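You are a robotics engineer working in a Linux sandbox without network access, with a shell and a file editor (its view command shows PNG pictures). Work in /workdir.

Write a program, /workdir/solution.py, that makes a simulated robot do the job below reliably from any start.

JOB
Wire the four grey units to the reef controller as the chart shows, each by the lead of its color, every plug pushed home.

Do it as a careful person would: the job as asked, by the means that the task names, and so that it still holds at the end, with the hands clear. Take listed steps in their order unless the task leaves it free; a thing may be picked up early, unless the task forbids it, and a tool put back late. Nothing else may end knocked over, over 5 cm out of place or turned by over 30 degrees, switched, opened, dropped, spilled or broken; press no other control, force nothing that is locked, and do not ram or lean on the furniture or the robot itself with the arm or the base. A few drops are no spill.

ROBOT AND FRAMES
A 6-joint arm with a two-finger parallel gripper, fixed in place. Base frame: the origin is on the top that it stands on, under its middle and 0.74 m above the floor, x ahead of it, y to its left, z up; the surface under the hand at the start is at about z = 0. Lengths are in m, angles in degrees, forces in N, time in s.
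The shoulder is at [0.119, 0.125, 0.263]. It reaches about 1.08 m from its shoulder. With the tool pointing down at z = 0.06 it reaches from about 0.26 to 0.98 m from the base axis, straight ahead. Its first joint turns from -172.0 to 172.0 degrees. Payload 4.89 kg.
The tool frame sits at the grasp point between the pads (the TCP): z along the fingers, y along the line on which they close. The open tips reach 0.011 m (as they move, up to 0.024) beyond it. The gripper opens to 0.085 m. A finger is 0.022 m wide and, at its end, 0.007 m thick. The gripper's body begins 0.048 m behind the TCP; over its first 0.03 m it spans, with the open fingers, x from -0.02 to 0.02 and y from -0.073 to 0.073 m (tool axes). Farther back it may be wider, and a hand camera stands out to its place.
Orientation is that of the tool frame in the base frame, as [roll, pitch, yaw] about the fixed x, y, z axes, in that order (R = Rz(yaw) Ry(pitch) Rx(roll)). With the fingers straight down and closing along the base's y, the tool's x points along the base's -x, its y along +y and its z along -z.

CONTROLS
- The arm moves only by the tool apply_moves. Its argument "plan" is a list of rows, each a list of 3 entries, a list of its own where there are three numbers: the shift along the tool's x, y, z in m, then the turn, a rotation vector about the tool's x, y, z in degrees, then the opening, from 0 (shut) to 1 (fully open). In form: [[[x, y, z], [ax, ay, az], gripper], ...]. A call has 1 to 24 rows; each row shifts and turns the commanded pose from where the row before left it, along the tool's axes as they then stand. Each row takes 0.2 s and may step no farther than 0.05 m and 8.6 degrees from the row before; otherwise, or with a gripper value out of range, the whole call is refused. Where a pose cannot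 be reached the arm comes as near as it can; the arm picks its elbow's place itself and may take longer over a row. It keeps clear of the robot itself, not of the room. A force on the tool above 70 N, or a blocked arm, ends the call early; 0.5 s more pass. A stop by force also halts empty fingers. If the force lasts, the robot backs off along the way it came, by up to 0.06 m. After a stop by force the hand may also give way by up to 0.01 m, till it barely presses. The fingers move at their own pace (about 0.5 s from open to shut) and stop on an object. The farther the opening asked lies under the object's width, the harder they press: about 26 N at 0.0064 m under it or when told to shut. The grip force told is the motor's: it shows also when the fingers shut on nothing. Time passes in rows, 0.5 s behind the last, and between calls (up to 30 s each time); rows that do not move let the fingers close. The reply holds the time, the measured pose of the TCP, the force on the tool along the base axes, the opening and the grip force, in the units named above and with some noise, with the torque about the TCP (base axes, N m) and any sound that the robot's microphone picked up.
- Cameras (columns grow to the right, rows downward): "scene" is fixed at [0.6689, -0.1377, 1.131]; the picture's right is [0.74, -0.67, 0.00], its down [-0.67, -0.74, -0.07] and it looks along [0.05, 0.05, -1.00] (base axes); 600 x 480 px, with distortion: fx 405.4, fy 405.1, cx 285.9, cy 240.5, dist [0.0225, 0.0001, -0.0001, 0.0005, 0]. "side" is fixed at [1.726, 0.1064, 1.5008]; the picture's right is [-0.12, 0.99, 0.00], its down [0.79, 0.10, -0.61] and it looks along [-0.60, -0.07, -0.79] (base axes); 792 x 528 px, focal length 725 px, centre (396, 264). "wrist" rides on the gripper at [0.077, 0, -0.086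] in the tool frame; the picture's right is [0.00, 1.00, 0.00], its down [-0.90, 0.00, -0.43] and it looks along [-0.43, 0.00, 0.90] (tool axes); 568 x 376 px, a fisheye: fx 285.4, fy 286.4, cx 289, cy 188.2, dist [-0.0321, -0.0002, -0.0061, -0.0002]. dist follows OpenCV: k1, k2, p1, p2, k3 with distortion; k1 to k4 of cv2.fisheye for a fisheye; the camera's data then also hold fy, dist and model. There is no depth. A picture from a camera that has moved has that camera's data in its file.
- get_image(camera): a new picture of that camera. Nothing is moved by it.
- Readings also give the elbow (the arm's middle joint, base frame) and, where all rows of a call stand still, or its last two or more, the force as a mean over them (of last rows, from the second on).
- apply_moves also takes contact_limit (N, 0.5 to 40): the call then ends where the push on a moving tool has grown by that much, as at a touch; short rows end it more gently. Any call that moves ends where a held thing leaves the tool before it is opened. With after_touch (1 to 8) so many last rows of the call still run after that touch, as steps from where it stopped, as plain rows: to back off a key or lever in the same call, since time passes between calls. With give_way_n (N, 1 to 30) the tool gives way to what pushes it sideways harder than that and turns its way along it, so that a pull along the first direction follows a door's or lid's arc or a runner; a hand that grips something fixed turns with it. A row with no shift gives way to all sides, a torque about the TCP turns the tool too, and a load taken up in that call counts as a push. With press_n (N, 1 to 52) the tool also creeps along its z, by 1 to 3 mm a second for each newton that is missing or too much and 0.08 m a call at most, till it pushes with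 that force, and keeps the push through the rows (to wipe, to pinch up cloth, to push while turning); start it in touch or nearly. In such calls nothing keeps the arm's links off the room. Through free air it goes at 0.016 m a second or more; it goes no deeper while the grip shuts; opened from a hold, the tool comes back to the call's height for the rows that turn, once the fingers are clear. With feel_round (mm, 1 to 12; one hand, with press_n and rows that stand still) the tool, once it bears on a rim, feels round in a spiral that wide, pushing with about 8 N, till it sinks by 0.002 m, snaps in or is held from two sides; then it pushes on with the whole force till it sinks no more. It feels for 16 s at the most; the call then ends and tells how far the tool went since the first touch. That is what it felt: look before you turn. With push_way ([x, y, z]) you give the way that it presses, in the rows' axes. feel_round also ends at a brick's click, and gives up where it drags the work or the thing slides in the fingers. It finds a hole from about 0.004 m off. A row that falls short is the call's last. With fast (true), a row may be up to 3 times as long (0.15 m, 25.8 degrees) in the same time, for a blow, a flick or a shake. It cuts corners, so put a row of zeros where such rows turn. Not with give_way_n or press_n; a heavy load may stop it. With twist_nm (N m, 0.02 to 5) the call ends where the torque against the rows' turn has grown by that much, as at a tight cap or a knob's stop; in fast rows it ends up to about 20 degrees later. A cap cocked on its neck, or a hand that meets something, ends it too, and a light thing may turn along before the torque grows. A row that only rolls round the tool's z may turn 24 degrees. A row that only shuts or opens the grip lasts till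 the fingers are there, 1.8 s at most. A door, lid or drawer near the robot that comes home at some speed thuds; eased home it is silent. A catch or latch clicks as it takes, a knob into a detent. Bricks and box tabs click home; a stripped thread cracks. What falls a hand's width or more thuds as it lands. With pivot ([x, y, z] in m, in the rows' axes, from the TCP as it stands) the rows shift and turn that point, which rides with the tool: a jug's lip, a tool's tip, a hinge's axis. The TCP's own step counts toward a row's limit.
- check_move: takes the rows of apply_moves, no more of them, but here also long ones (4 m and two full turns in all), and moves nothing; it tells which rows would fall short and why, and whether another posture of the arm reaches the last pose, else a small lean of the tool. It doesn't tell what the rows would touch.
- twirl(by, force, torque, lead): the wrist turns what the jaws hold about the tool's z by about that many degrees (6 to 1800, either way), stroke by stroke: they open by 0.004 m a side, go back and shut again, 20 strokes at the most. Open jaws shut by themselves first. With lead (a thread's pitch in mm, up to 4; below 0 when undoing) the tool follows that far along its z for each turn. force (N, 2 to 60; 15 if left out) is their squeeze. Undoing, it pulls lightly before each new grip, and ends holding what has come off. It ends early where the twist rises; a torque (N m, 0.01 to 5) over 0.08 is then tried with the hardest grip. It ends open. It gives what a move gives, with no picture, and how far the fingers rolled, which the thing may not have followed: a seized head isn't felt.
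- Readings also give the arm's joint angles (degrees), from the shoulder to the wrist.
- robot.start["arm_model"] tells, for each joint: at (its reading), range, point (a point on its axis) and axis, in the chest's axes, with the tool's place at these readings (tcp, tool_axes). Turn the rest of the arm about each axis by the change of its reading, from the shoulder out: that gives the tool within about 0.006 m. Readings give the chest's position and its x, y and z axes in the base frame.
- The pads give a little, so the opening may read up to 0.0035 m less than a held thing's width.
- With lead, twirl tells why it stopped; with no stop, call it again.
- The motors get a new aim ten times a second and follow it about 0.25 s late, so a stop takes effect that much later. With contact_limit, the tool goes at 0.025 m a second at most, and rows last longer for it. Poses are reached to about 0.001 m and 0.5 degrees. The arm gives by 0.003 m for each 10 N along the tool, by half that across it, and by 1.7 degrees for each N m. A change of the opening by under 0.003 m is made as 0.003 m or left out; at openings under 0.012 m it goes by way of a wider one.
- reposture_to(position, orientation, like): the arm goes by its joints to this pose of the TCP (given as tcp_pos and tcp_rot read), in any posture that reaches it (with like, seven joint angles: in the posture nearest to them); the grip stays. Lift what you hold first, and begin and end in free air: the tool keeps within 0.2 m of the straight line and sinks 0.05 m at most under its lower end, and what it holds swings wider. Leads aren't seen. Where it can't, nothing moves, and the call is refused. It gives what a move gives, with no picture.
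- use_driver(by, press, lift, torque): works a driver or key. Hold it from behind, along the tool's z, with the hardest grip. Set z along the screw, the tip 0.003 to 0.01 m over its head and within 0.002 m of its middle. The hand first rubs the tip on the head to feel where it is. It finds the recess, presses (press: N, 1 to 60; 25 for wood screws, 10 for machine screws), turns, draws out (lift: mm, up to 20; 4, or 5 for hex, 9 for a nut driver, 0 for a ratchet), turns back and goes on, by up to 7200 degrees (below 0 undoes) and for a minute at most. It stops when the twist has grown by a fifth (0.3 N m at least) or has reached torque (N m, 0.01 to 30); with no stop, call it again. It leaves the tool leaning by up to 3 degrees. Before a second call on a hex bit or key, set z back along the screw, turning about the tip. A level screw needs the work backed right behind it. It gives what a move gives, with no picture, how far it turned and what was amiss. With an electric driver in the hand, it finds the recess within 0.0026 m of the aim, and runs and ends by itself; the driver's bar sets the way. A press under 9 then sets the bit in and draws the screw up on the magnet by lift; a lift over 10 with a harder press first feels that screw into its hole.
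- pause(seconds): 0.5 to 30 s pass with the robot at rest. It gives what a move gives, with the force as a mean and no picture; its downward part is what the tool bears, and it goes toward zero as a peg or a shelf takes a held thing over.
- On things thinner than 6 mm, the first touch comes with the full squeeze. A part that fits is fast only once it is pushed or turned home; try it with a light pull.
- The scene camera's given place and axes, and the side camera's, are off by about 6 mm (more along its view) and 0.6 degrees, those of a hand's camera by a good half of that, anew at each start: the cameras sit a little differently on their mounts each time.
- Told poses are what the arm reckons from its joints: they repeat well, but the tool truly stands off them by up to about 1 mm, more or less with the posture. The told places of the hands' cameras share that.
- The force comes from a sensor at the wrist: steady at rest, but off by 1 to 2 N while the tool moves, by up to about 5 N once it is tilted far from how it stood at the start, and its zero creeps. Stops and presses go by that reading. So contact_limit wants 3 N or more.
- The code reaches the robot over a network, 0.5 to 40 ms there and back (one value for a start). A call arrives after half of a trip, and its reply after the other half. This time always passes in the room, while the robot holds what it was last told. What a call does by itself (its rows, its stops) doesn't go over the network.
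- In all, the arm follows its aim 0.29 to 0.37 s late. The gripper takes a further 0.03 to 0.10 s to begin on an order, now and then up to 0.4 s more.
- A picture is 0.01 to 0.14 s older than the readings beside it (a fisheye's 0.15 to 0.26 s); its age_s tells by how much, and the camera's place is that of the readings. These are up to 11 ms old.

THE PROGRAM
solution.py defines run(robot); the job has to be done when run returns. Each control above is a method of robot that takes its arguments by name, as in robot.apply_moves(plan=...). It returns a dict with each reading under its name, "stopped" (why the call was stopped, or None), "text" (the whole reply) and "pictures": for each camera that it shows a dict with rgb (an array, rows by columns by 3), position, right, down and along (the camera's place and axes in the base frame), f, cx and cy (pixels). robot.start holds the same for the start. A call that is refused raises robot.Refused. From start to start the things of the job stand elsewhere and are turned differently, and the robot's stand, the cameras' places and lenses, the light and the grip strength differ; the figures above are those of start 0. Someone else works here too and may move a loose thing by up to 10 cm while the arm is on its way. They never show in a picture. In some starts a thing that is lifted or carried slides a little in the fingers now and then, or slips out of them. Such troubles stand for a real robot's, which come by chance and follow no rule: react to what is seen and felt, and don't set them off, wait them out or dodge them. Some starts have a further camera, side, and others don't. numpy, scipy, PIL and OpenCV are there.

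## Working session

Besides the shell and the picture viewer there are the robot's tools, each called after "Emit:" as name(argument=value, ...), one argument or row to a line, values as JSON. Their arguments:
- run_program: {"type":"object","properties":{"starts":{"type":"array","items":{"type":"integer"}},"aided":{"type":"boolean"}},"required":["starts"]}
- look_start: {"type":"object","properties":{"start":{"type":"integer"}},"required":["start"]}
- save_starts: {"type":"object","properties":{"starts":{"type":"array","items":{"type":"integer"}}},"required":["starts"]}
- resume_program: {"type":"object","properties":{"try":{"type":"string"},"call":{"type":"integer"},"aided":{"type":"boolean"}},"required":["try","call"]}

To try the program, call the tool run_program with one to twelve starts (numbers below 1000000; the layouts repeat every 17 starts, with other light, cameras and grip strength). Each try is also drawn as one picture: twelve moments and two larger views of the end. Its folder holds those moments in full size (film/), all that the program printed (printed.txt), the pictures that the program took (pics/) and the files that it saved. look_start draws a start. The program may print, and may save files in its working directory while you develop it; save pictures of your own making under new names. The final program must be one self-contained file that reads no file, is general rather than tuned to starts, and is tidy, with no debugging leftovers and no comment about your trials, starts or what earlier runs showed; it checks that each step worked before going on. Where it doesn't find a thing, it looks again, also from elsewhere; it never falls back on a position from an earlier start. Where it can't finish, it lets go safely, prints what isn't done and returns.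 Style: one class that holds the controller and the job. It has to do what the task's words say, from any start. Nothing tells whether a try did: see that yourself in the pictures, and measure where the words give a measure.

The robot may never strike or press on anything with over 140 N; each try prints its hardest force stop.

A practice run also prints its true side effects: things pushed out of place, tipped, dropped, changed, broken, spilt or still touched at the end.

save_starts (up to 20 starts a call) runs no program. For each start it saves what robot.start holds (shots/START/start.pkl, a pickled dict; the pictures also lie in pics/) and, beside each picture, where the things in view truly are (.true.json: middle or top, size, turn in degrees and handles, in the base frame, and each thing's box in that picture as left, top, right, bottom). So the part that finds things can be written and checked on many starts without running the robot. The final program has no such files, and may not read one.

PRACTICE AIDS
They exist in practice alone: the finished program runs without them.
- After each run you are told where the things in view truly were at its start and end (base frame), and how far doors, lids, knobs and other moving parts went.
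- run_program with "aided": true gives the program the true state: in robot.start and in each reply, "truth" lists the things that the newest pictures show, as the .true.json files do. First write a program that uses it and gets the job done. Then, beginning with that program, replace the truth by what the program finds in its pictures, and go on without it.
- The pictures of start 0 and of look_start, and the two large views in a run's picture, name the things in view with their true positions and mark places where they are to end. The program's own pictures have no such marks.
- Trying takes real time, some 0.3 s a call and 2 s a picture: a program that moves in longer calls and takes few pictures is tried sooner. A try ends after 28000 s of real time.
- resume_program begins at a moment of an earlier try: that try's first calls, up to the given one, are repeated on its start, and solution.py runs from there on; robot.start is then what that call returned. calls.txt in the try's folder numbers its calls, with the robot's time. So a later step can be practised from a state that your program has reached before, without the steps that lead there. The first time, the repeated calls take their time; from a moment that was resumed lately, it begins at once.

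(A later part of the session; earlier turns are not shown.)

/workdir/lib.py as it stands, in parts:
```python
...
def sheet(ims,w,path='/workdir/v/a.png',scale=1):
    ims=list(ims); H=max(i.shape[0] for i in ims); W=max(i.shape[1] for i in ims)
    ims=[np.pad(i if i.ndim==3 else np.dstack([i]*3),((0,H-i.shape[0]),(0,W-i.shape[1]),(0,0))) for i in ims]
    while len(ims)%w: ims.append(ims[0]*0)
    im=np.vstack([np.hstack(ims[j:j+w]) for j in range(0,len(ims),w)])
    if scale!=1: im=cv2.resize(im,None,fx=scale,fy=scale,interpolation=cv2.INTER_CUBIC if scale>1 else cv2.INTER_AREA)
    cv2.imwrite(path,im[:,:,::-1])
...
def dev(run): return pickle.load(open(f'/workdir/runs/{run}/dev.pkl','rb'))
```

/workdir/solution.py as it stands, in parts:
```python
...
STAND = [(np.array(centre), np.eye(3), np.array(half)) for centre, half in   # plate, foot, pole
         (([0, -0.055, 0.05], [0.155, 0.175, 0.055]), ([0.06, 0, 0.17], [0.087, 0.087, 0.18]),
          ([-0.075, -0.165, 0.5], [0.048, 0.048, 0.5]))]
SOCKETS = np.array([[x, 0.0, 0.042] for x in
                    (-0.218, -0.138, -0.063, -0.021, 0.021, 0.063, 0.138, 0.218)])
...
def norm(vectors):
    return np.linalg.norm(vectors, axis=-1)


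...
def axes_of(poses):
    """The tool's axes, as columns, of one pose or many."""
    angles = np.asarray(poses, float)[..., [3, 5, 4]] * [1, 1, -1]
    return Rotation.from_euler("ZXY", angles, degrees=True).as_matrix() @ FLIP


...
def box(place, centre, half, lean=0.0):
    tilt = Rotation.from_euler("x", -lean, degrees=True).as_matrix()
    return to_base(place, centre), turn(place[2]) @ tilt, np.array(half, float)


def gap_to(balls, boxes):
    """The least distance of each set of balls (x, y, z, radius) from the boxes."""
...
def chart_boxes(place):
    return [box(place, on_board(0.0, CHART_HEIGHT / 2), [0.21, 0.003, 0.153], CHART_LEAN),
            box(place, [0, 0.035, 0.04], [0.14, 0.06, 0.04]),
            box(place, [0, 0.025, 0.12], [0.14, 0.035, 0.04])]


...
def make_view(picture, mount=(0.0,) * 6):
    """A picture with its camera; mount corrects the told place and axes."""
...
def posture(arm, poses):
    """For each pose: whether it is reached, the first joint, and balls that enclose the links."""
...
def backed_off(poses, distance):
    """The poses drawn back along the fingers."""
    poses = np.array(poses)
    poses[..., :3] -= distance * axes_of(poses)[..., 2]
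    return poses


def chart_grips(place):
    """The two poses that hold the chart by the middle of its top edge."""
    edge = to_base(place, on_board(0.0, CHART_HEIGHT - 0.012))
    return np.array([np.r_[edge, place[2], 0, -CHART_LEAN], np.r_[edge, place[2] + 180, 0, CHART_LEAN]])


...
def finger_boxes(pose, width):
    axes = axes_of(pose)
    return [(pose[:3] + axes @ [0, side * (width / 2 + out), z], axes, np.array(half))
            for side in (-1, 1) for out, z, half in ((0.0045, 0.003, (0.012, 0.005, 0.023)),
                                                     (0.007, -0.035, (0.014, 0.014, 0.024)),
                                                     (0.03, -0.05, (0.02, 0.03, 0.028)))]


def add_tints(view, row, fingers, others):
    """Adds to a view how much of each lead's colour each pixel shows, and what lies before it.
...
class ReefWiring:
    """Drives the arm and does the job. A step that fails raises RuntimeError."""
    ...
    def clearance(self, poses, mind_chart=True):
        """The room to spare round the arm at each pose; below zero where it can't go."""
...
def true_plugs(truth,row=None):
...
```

View /workdir/runs/011_start7/film.png

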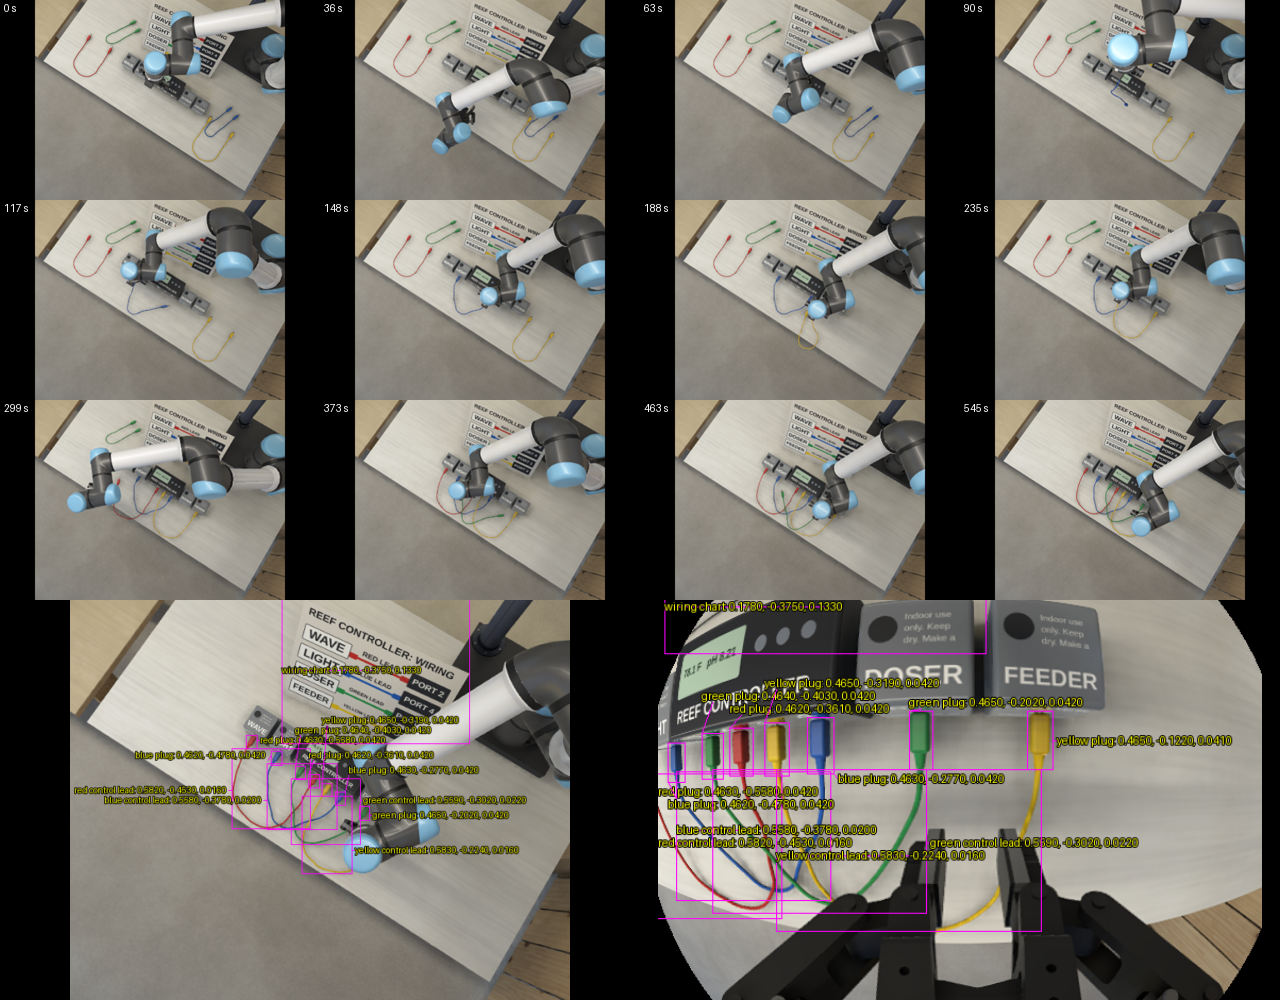

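```bash
cd /workdir && cat >> lib.py <<'E'
def view_of(p,seated=True):
    import solution as S
    sb=[S.box(p['row'],S.SOCKETS[k]-[0,0.02,0],[0.0065,0.02,0.0065]) for k in p['seated']]
    return S.add_tints(S.make_view(p['p'],p['mount']),p['row'],S.finger_boxes(p['pose'],p['width']),S.chart_boxes(p['chart'])+S.STAND+sb)
def tint_im(v):
    t=v.tints; im=np.dstack([t['red']+t['yellow'],t['green']+t['yellow'],t['blue']])*255; im[~v.known]=im[~v.known]*0.5+50; return im.clip(0,255).astype(np.uint8)
E
cat > t18.py <<'E'
from solution import *
import lib
D=lib.dev('011_start7'); ims=[]; big=[]
for p in D['pics']:
    if 'sits_well' in p['tag']:
        v=lib.view_of(p); sl=np.s_[130:290,245:335]; ims.append(np.vstack([v.rgb[sl],lib.tint_im(v)[sl]]))
        c,q=min(true_plugs(p['truth']),key=lambda a:norm(a[1][:3]-p['pose'][:3])); print(c,((q[:3]-p['pose'][:3])@axes_of(p['pose'])*1000).round(1),q[4],p['pose'][4].round(1))
    if 'inspect' in p['tag']: v=lib.view_of(p); big.append(np.vstack([v.rgb[70:230,120:450],lib.tint_im(v)[70:230,120:450]]))
lib.sheet([np.hstack(ims),np.hstack(big)],1,scale=1.8)
class Rb: pass
r=Rb(); D=lib.dev('011_start1'); r.start=D['start']; j=ReefWiring(r); j.row=D['row']; j.chart=D['chart']
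g=backed_off(chart_grips(j.chart),0.07); P=posture(j.arm,g); print(g,j.clearance(g),P.reached,P.swing,gap_to(P.outer,STAND[2:]),gap_to(P.hand,chart_boxes(j.chart)))
E
python t18.py
```

```text
blue [ 2.1 -0.4 20.3] 0.0 7.7
blue [ 1.5  0.1 20.1] 0.0 8.6
yellow [ 2.6 -0.2 22.1] -7.0 7.9
yellow [ 2.2  0.1 21.6] 0.0 7.9
red [ 1.7 -0.  21.2] 0.0 8.1
red [ 1.8 -0.2 19.9] 0.0 8.2
green [ 2.  -0.2 23.9] -2.0 14.2
green [ 0.9  0.4 18.7] 1.0 7.8
green [ 1.7  0.2 21.4] -3.0 8.2
green [ 1.2  0.2 19. ] 1.0 8.3
green [ 1.9  0.3 18.3] -2.0 20.4
[[  0.291    0.1414   0.313   42.4758   0.     -30.    ]
 [  0.291    0.1414   0.313  222.4758   0.      30.    ]] [-0.0377 -0.0377] [ True  True] [27.8966 27.8966] [-0.0377 -0.0377] [0.0318 0.0318]
```

View /workdir/v/a.png

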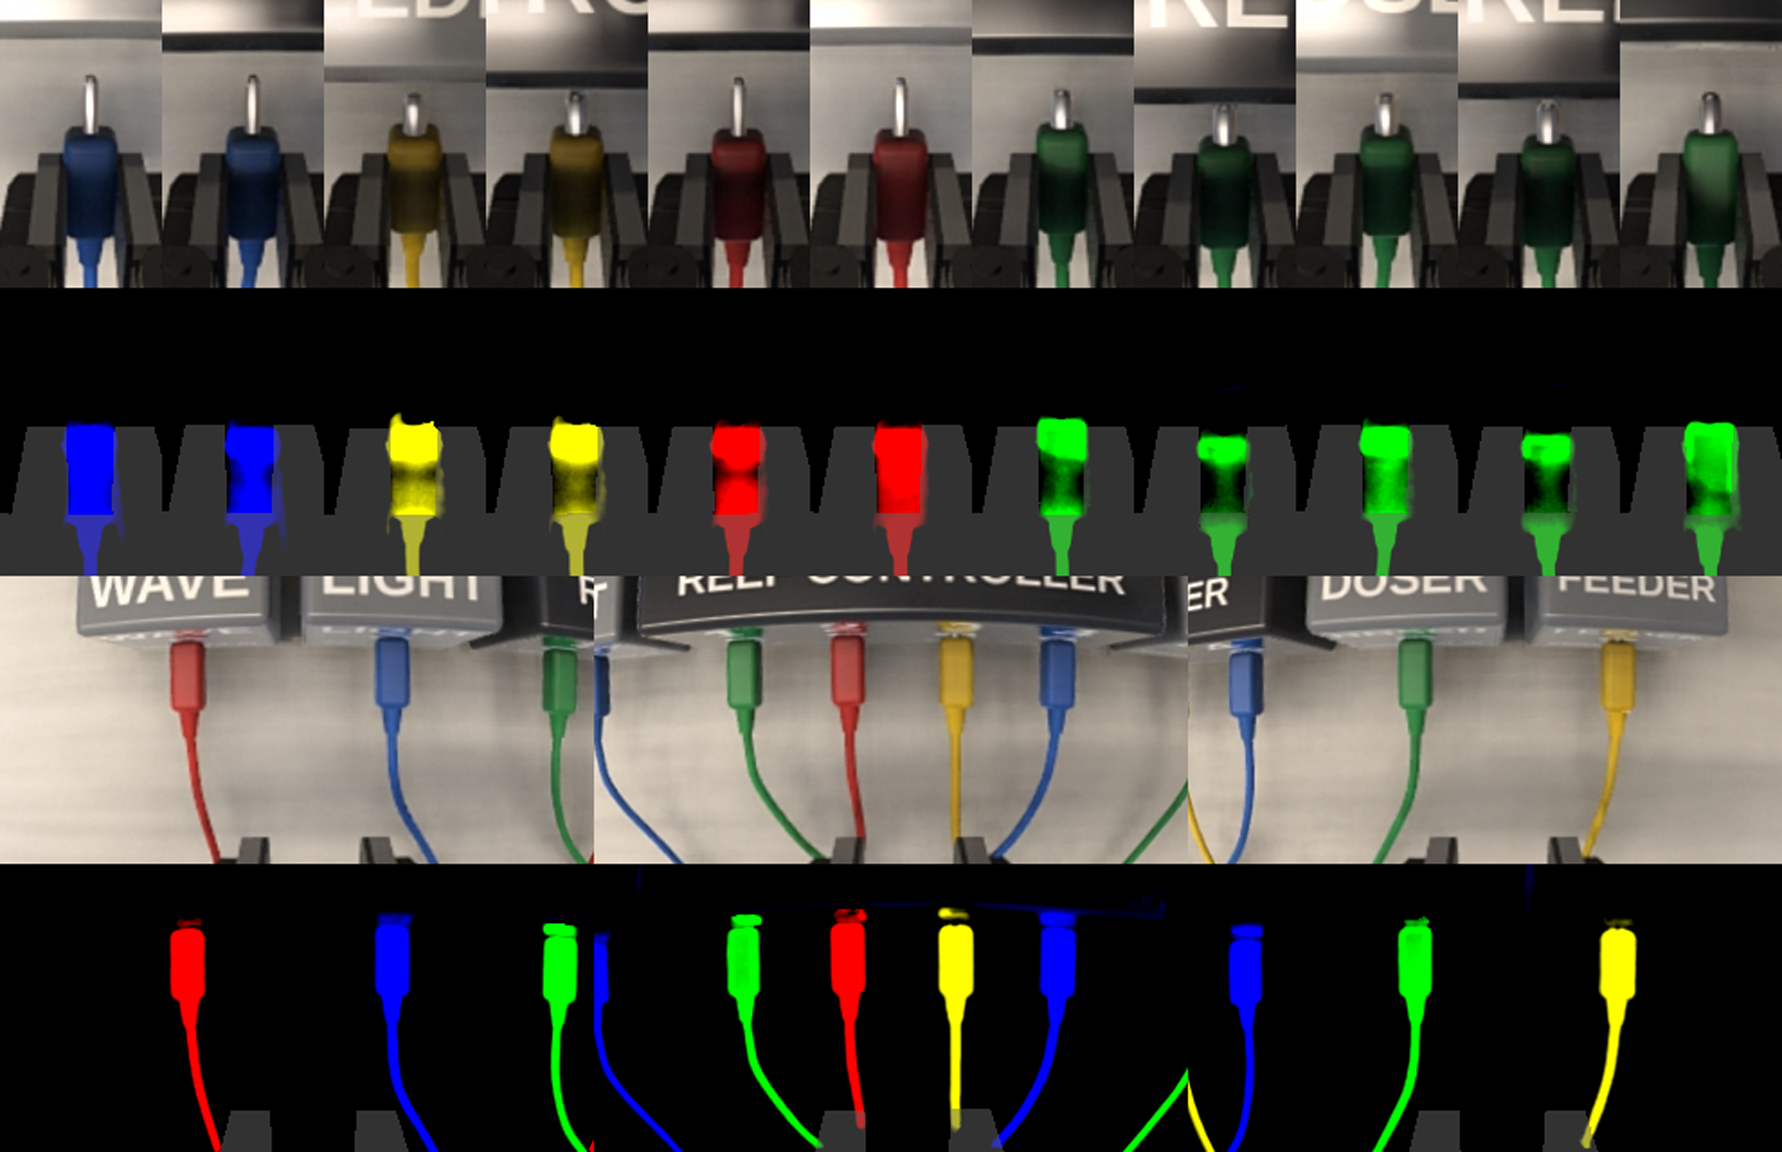

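```bash
cd /workdir && ls && wc -l src/* && cat build.py && cat src/a_head.py
```

```text
base.py
build.py
cal10.pkl
kin.py
lib.py
pics
row1.pkl
row1b.pkl
rows.pkl
rows2.pkl
runs
shots
sol.py
solution.py
src
start0
t1.py
t10.py
t11.py
t12.py
t13.py
t14.py
t15.py
t16.py
t17.py
t18.py
t2.py
t3.py
t4.py
t5.py
t6.py
t7.py
t8.py
t9.py
v
  367 src/a_head.py
  140 src/b_arm.py
  164 src/c_plugs.py
  125 src/d_1move.py
  142 src/d_2setup.py
  256 src/d_3job.py
   24 src/dev.py
    5 src/full.py
   16 src/x1.py
   19 src/x2.py
 1258 total
import sys,glob
parts=sorted(glob.glob('/workdir/src/[a-d]_*.py'))
src=''.join(open(p).read() for p in parts)
open('/workdir/sol.py','w').write(src)
for extra in sys.argv[1:]: src+='\n\n'+open(f'/workdir/src/{extra}.py').read()
open('/workdir/solution.py','w').write(src)
"""Wires the four grey units to the reef controller as the chart shows.

A place is (x, y, yaw) on the table. The frames of the row of housings and of
the chart have x to the right as seen from their front, y inward and z up.
A pose of the hand is (x, y, z, heading, pitch, roll): the heading is that of
the tool's x (the camera's side, where a held plug's pin points), and pitch and
roll lean the fingers away from straight down. Metres and degrees throughout.
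"""
from contextlib import suppress
from functools import cache
from itertools import permutations, product
from types import SimpleNamespace

import cv2
import numpy as np
from scipy import ndimage
from scipy.optimize import least_squares
from scipy.spatial import cKDTree
from scipy.spatial.transform import Rotation

UP = np.array([0.0, 0.0, 1.0])
FLIP = np.diag([1.0, -1.0, -1.0])
FULL_OPENING = 0.085
PLUG_OPENING = 0.023
TIP = 0.0242                              # the fingertips beyond the TCP, round a plug
HOVER = 0.07                              # from the last look to the grip
ARM_STIFFNESS = 3300.0                    # N/m, across the fingers
FINGER = 0.011                            # half the width of a finger
HAND = np.array([[0.08, 0, -0.098, 0.028], [-0.045, 0, -0.1, 0.03]]   # balls in the tool frame
                + [[0, side * y, z, radius] for side in (-1, 1) for y, z, radius in
                   ((0.011, 0.014, 0.01), (0.02, -0.008, 0.012),
                    (0.028, -0.027, 0.017), (0.043, -0.06, 0.021))])
STAND = [(np.array(centre), np.eye(3), np.array(half)) for centre, half in   # plate, foot, pole
         (([0, -0.055, 0.05], [0.155, 0.175, 0.055]), ([0.06, 0, 0.17], [0.087, 0.087, 0.18]),
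          ([-0.075, -0.165, 0.5], [0.048, 0.048, 0.5]))]

SOCKETS = np.array([[x, 0.0, 0.042] for x in
                    (-0.218, -0.138, -0.063, -0.021, 0.021, 0.063, 0.138, 0.218)])
UNITS, PORTS = (0, 1, 6, 7), (2, 3, 4, 5)
RING_RADIUS = 0.008

BODY = np.array([0.0145, 0.0065, 0.0065]) # half sizes of a plug's body
CARRY_HEIGHT = 0.55                       # a hanging lead clears the housings
PIN = {"red": 0.014, "blue": 0.014, "green": 0.0095, "yellow": 0.0095}
TINTS = {"red": (1, 18, 0.6), "blue": (223, 14, 0.64),     # hue, its spread, saturation
         "green": (136, 25, 0.5), "yellow": (50, 11, 0.72)}
TABLE = np.array([[-0.64, -0.23], [0.64, 0.52]])           # corners, in the row's frame
SEARCH_SPOTS = [(0.4, 0.08), (-0.4, 0.08), (-0.3, -0.08), (0.0, -0.08), (0.3, -0.08),
                (0.4, 0.3), (0.0, 0.13), (-0.4, 0.3)]

CHART_LEAN = 30.0
CHART_FOOT = np.array([0.21, 0.0965])     # half sizes
CHART_HEIGHT = 0.30                       # along the board
# Where a socket's label is printed on its housing, and where and how large on the chart.
NAME_FIELD = SimpleNamespace(label_x=(-0.029, 0.029), label_z=(0.0525, 0.0675),
                             across=(-0.192, -0.064), scale=1.65, ink=-1)
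PORT_FIELD = SimpleNamespace(label_x=(-0.01, 0.01), label_z=(0.0505, 0.0745),
                             across=(0.163, 0.191), scale=0.75, ink=1)


# ---------------------------------------------------------------- geometry

def turn(yaw):
    return Rotation.from_euler("z", yaw, degrees=True).as_matrix()


def wrap(angle):
    return (angle + 180.0) % 360.0 - 180.0


def norm(vectors):
    return np.linalg.norm(vectors, axis=-1)


def grid(*axes):
    """Every combination of the given values, one to a row."""
    return np.stack(np.meshgrid(*axes, indexing="ij"), -1).reshape(-1, len(axes)).astype(float)


def to_base(place, points):
    return np.asarray(points, float) @ turn(place[2]).T + [place[0], place[1], 0.0]


def to_local(place, points):
    return (np.asarray(points, float) - [place[0], place[1], 0.0]) @ turn(place[2])


def axes_of(poses):
    """The tool's axes, as columns, of one pose or many."""
    angles = np.asarray(poses, float)[..., [3, 5, 4]] * [1, 1, -1]
    return Rotation.from_euler("ZXY", angles, degrees=True).as_matrix() @ FLIP


def pose_of(reply):
    """The measured pose of the hand."""
    axes = Rotation.from_euler("xyz", reply["tcp_rot"], degrees=True).as_matrix()
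    heading, roll, dip = Rotation.from_matrix(axes @ FLIP).as_euler("ZXY", degrees=True)
    return np.r_[reply["tcp_pos"], heading, -dip, roll]


def shifted(pose, offset):
    return np.r_[pose[:3] + offset, pose[3:]]


def box(place, centre, half, lean=0.0):
    tilt = Rotation.from_euler("x", -lean, degrees=True).as_matrix()
    return to_base(place, centre), turn(place[2]) @ tilt, np.array(half, float)


def gap_to(balls, boxes):
    """The least distance of each set of balls (x, y, z, radius) from the boxes."""
    gap = np.full(balls.shape[:-2], 1.0)
    for centre, axes, half in boxes:
        beyond = np.abs((balls[..., :3] - centre) @ axes) - half
        distance = norm(np.maximum(beyond, 0)) + np.minimum(beyond.max(-1), 0)
        gap = np.minimum(gap, (distance - balls[..., 3]).min(-1))
    return gap


def ray_range(origin, rays, boxes, grow=0.0):
    """How far each ray goes before it meets a box; infinite if it meets none."""
    reach = np.full(rays.shape[:-1], np.inf)
    for centre, axes, half in boxes:
        start, way = (origin - centre) @ axes, rays @ axes + 1e-12
        first, second = (-half - grow - start) / way, (half + grow - start) / way
        enter, leave = np.minimum(first, second).max(-1), np.maximum(first, second).min(-1)
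        reach = np.where((enter < leave) & (enter > 0), np.minimum(reach, enter), reach)
    return reach


def on_board(across, height):
    """Points of the chart's printed face, in the chart's frame."""
    lean = np.radians(CHART_LEAN)
    return np.stack(np.broadcast_arrays(across, height * np.sin(lean) - CHART_FOOT[1],
                                        height * np.cos(lean) + 0.003), -1)


def row_boxes(place):
    return [box(place, [0, 0.036, 0.038], [0.252, 0.034, 0.038]),
            box(place, [0, 0.046, 0.041], [0.091, 0.044, 0.041])]


def chart_boxes(place):
    return [box(place, on_board(0.0, CHART_HEIGHT / 2), [0.21, 0.003, 0.153], CHART_LEAN),
            box(place, [0, 0.035, 0.04], [0.14, 0.06, 0.04]),
            box(place, [0, 0.025, 0.12], [0.14, 0.035, 0.04])]


# ----------------------------------------------------------------- cameras

def make_view(picture, mount=(0.0,) * 6):
    """A picture with its camera; mount corrects the told place and axes."""
    left, _, right = np.linalg.svd(np.array([picture[k] for k in ("right", "down", "along")]).T)
    told = left @ right
    return SimpleNamespace(
        rgb=np.ascontiguousarray(picture["rgb"]),
        origin=np.array(picture["position"], float) + told @ mount[:3],
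        axes=told @ Rotation.from_rotvec(mount[3:]).as_matrix(),
        focal=np.array([picture["f"], picture.get("fy", picture["f"])]),
        centre=np.array([picture["cx"], picture["cy"]]),
        dist=np.array(picture.get("dist", np.zeros(5)), float),
        fisheye=picture.get("model") == "fisheye")


def fisheye_stretch(view, angle):
    return np.polyval(np.r_[view.dist[3::-1], 1.0], angle ** 2)


def project(view, points):
    seen = (np.asarray(points, float) - view.origin) @ view.axes
    radius = norm(seen[..., :2]) + 1e-12
    angle = np.minimum(np.arctan2(radius, seen[..., 2]), 1.4)
    if view.fisheye:
        spread = angle * fisheye_stretch(view, angle)
    else:
        spread = np.tan(angle)
        spread = spread * np.polyval([view.dist[1], view.dist[0], 1.0], np.minimum(spread, 1.5) ** 2)
    return seen[..., :2] * (spread / radius)[..., None] * view.focal + view.centre


def rays_of(view, pixels):
    """Unit rays through pixels of the hand's fisheye camera."""
    flat = (np.asarray(pixels, float) - view.centre) / view.focal
    angle = spread = norm(flat) + 1e-12
    for _ in range(8):
        angle = np.minimum(spread / fisheye_stretch(view, angle), 1.4)
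    return np.concatenate([flat * (np.sin(angle) / spread)[..., None],
                           np.cos(angle)[..., None]], -1) @ view.axes.T


def in_picture(view, pixels, border=0):
    size = np.array(view.rgb.shape[1::-1])
    inside = ((pixels >= border) & (pixels <= size - 1 - border)).all(-1)
    if view.fisheye:
        inside &= norm(pixels - view.centre) < size[0] / 2 - border
    return inside


def shades_at(view, points, blur=0.0):
    """Brightness at a 2-D array of points; colours count as dark."""
    shade = view.rgb.min(2).astype(np.float32)
    if blur:
        shade = cv2.GaussianBlur(shade, (0, 0), blur)
    pixels = project(view, points).astype(np.float32)
    values = cv2.remap(shade, pixels[..., 0], pixels[..., 1], cv2.INTER_LINEAR)
    return np.where(in_picture(view, pixels), values, np.median(shade))


def standardised(values):
    values = values - values.mean(-1, keepdims=True)
    return values / (norm(values)[..., None] + 1e-6)


# ------------------------------------------- the housings and the chart

def row_pattern(step):
    """Points on the tops of the housings and on the table round them, with their shades."""
    x, y = grid(np.arange(-0.25, 0.251, step), np.arange(0.006, 0.09, step)).T

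    def patch(left, right, near, far):
        return (x > left) & (x < right) & (y > near) & (y < far)

    shade = np.full(x.shape, 0.15)
    shade[patch(-0.076, 0.076, 0.012, 0.024)] = 0.45
    shade[patch(-0.078, 0.0115, 0.034, 0.077)] = 0.65
    for middle in SOCKETS[UNITS, 0]:
        shade[patch(middle - 0.034, middle + 0.034, 0, 0.07)] = 0.42
        shade[patch(middle - 0.028, middle + 0.028, 0.01, 0.024)] = 0.6
        shade[np.hypot(x - middle + 0.02, y - 0.049) < 0.009] = 0.2
    controller = np.abs(x) < 0.091
    on_top = controller | (y < 0.07)
    table = grid(np.arange(-0.25, 0.251, step * 1.5), [-0.05, 0.14], [0.0])
    points = np.c_[x, y, np.where(controller, 0.082, 0.076)][on_top]
    return np.vstack([points, table]), np.r_[shade[on_top], np.full(len(table), 0.7)]


def chart_lines():
    """Heights along the board of the chart's four lines, from the top."""
    return 0.218 - 0.0585 * np.arange(4)


def chart_pattern(step):
    """Points on the chart, with their shades: dark port boxes and coloured bars."""
    across, height = grid(np.arange(-0.2, 0.205, step), np.arange(0.01, 0.255, step / 1.5)).T
    shade = np.full(across.shape, 0.7)
    for line in chart_lines():
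        shade[(np.abs(across + 0.128) < 0.04) & (np.abs(height - line) < 0.009)] = 0.45
        shade[(np.abs(across - 0.015) < 0.085) & (np.abs(height - line + 0.006) < 0.005)] = 0.2
        shade[(np.abs(across - 0.146) < 0.047) & (np.abs(height - line) < 0.0225)] = 0.15
    return on_board(across, height), shade


def search_pattern(views, pattern, low, high, yaws):
    """The places between two corners where a pattern matches the views, best first."""
    points, shades = pattern
    cell, rim = 0.01, 32
    xs, ys = (np.arange(a - rim * cell, b + rim * cell, cell) for a, b in zip(low, high))
    wide, deep = len(xs) - 2 * rim, len(ys) - 2 * rim
    weights = standardised(shades).astype(np.float32)
    total = np.zeros((len(yaws), wide, deep))
    for view in views:
        layers = {}
        for z in np.unique(points[:, 2]):
            plane = grid(xs, ys, [z]).reshape(len(xs), len(ys), 3)
            layers[z] = np.sqrt(shades_at(view, plane, 1.3)).astype(np.float32)
        for index, yaw in enumerate(yaws):
            cells = np.round(points @ turn(yaw).T / cell).astype(int) + rim
            match, mean, power = np.zeros((3, wide, deep), np.float32)
            for (i, j, _), z, weight in zip(cells, points[:, 2], weights):
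                part = layers[z][i:i + wide, j:j + deep]
                match += weight * part
                mean += part
                power += part * part
            match /= np.sqrt(np.maximum(power - mean ** 2 / len(points), 0) + 0.2 * len(points))
            total[index] += np.maximum(ndimage.maximum_filter(match, 2), 0) ** 3
    places = []
    for _ in range(6):
        index, i, j = np.unravel_index(total.argmax(), total.shape)
        places.append(np.array([xs[i + rim], ys[j + rim], yaws[index]]))
        total[np.abs(wrap(yaws - yaws[index])) < 15, max(i - 3, 0):i + 4, max(j - 3, 0):j + 4] = -1
    return places


def refine_pattern(view, pattern, place):
    """The best place near the given one, and its correlation with the view."""
    points, shades = pattern
    steps = grid(*[(0, -1, 1)] * 3)
    for size in (0.008, 0.008, 0.004, 0.004, 0.002, 0.002, 0.001):
        places = place + steps * [size, size, size * 250]
        seen = shades_at(view, np.array([to_base(p, points) for p in places]), 0.6 + size * 150)
        scores = standardised(np.sqrt(seen)) @ standardised(shades)
        place = places[scores.argmax()]
    return scores.max(), place


def best_place(views, pattern, places):
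    """The best correlation and the mean place, over the views, of the likeliest of the places."""
    fits = np.array([[np.r_[refine_pattern(view, pattern, place)] for view in views] for place in places])
    fit = fits[(np.maximum(fits[..., 0], 0) ** 3).sum(1).argmax()]
    trust = np.maximum(fit[:, 0], 0.01) ** 12 * [10 if view.fisheye else 1 for view in views]
    return fit[:, 0].max(), np.average(fit[:, 1:], 0, trust)


def find_ring(view, row, socket, reach):
    """The pixel of the socket's ring if it shows within reach of its place, else None."""
    cell = 0.00025
    half = int(1.35 * RING_RADIUS / cell)
    offsets = np.arange(-half - int(reach / cell), half + int(reach / cell) + 1) * cell
    face = grid(offsets, [0.0], offsets).reshape(len(offsets), -1, 3)
    inner = slice(len(offsets) // 2 - half, len(offsets) // 2 + half + 1)
    radius = norm(face[inner, inner])
    ring = cv2.GaussianBlur(((radius < RING_RADIUS) & (radius > 0.003)).astype(np.float32), (0, 0), 3)
    seen = shades_at(view, to_base(row, face + socket)).astype(np.float32)
    match = cv2.matchTemplate(seen, ring, cv2.TM_CCOEFF_NORMED)
    i, j = np.unravel_index(match.argmax(), match.shape)
    pixel = project(view, to_base(row, socket + face[i + half, j + half]))
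    return pixel if match[i, j] > 0.8 and in_picture(view, pixel, 15) else None


def fit_rings(pictures, row):
    """The camera's mount and the row's place that fit the sockets' rings, and each ring's misfit."""
    guess = np.r_[np.zeros(6), row]
    for reach in (0.014, 0.004):
        seen = [(picture, socket, find_ring(make_view(picture, guess[:6]), guess[6:], socket, reach))
                for picture, socket in product(pictures, SOCKETS)]
        seen = [sighting for sighting in seen if sighting[2] is not None]

        def misfit(values):
            errors = [project(make_view(picture, values[:6]), to_base(values[6:], socket)) - pixel
                      for picture, socket, pixel in seen]
            return np.r_[values[:3] / 0.012, values[3:6] / 0.025, np.ravel(errors)]

        guess = least_squares(misfit, guess, x_scale=[1] * 8 + [200], loss="soft_l1", f_scale=0.5).x
    return guess[:6], guess[6:], norm(misfit(guess)[6:].reshape(-1, 2))


def likeness(label, patch):
    """How well a label matches some part of a patch, at any likely size."""
    best = -1.0
    for scale, shape in product(np.arange(0.7, 1.3, 0.04), (0.8, 0.9, 1.0, 1.12)):
        sized = cv2.resize(label, None, fx=scale * shape, fy=scale)
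        if all(np.less_equal(sized.shape, patch.shape)):
            best = max(best, cv2.matchTemplate(patch, sized, cv2.TM_CCOEFF_NORMED).max())
    return best


def print_at(view, points, count):
    """The fine detail of the brightness on a patch of points, in so many columns."""
    shades = shades_at(view, points.reshape(count, -1, 3)).astype(np.float32)
    return cv2.GaussianBlur(shades, (0, 0), 1.0) - cv2.GaussianBlur(shades, (0, 0), 6.0)


def match_labels(chart_view, chart, row_views, row):
    """How well the name and the port on each line of the chart match the label of each socket."""
    scores = np.zeros((len(chart_lines()), len(SOCKETS)))
    for index, socket in enumerate(SOCKETS):
        field = NAME_FIELD if index in UNITS else PORT_FIELD
        xs, zs = np.arange(*field.label_x, 0.0005), np.arange(*field.label_z, 0.0005)
        label = to_base(row, grid(socket[0] + xs, [0.0005], zs))
        labels = [print_at(view, label, len(xs)) for view in row_views
                  if in_picture(view, project(view, label)).all()]
        across, heights = (np.arange(*span, 0.0005 * field.scale) for span in (field.across, (-0.023, 0.023)))
        for number, height in enumerate(chart_lines()):
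            points = to_base(chart, on_board(*grid(across, height + heights).T))
            patch = field.ink * print_at(chart_view, points, len(across))
            scores[number, index] = max((likeness(seen, patch) for seen in labels), default=0.0)
    return scores
```

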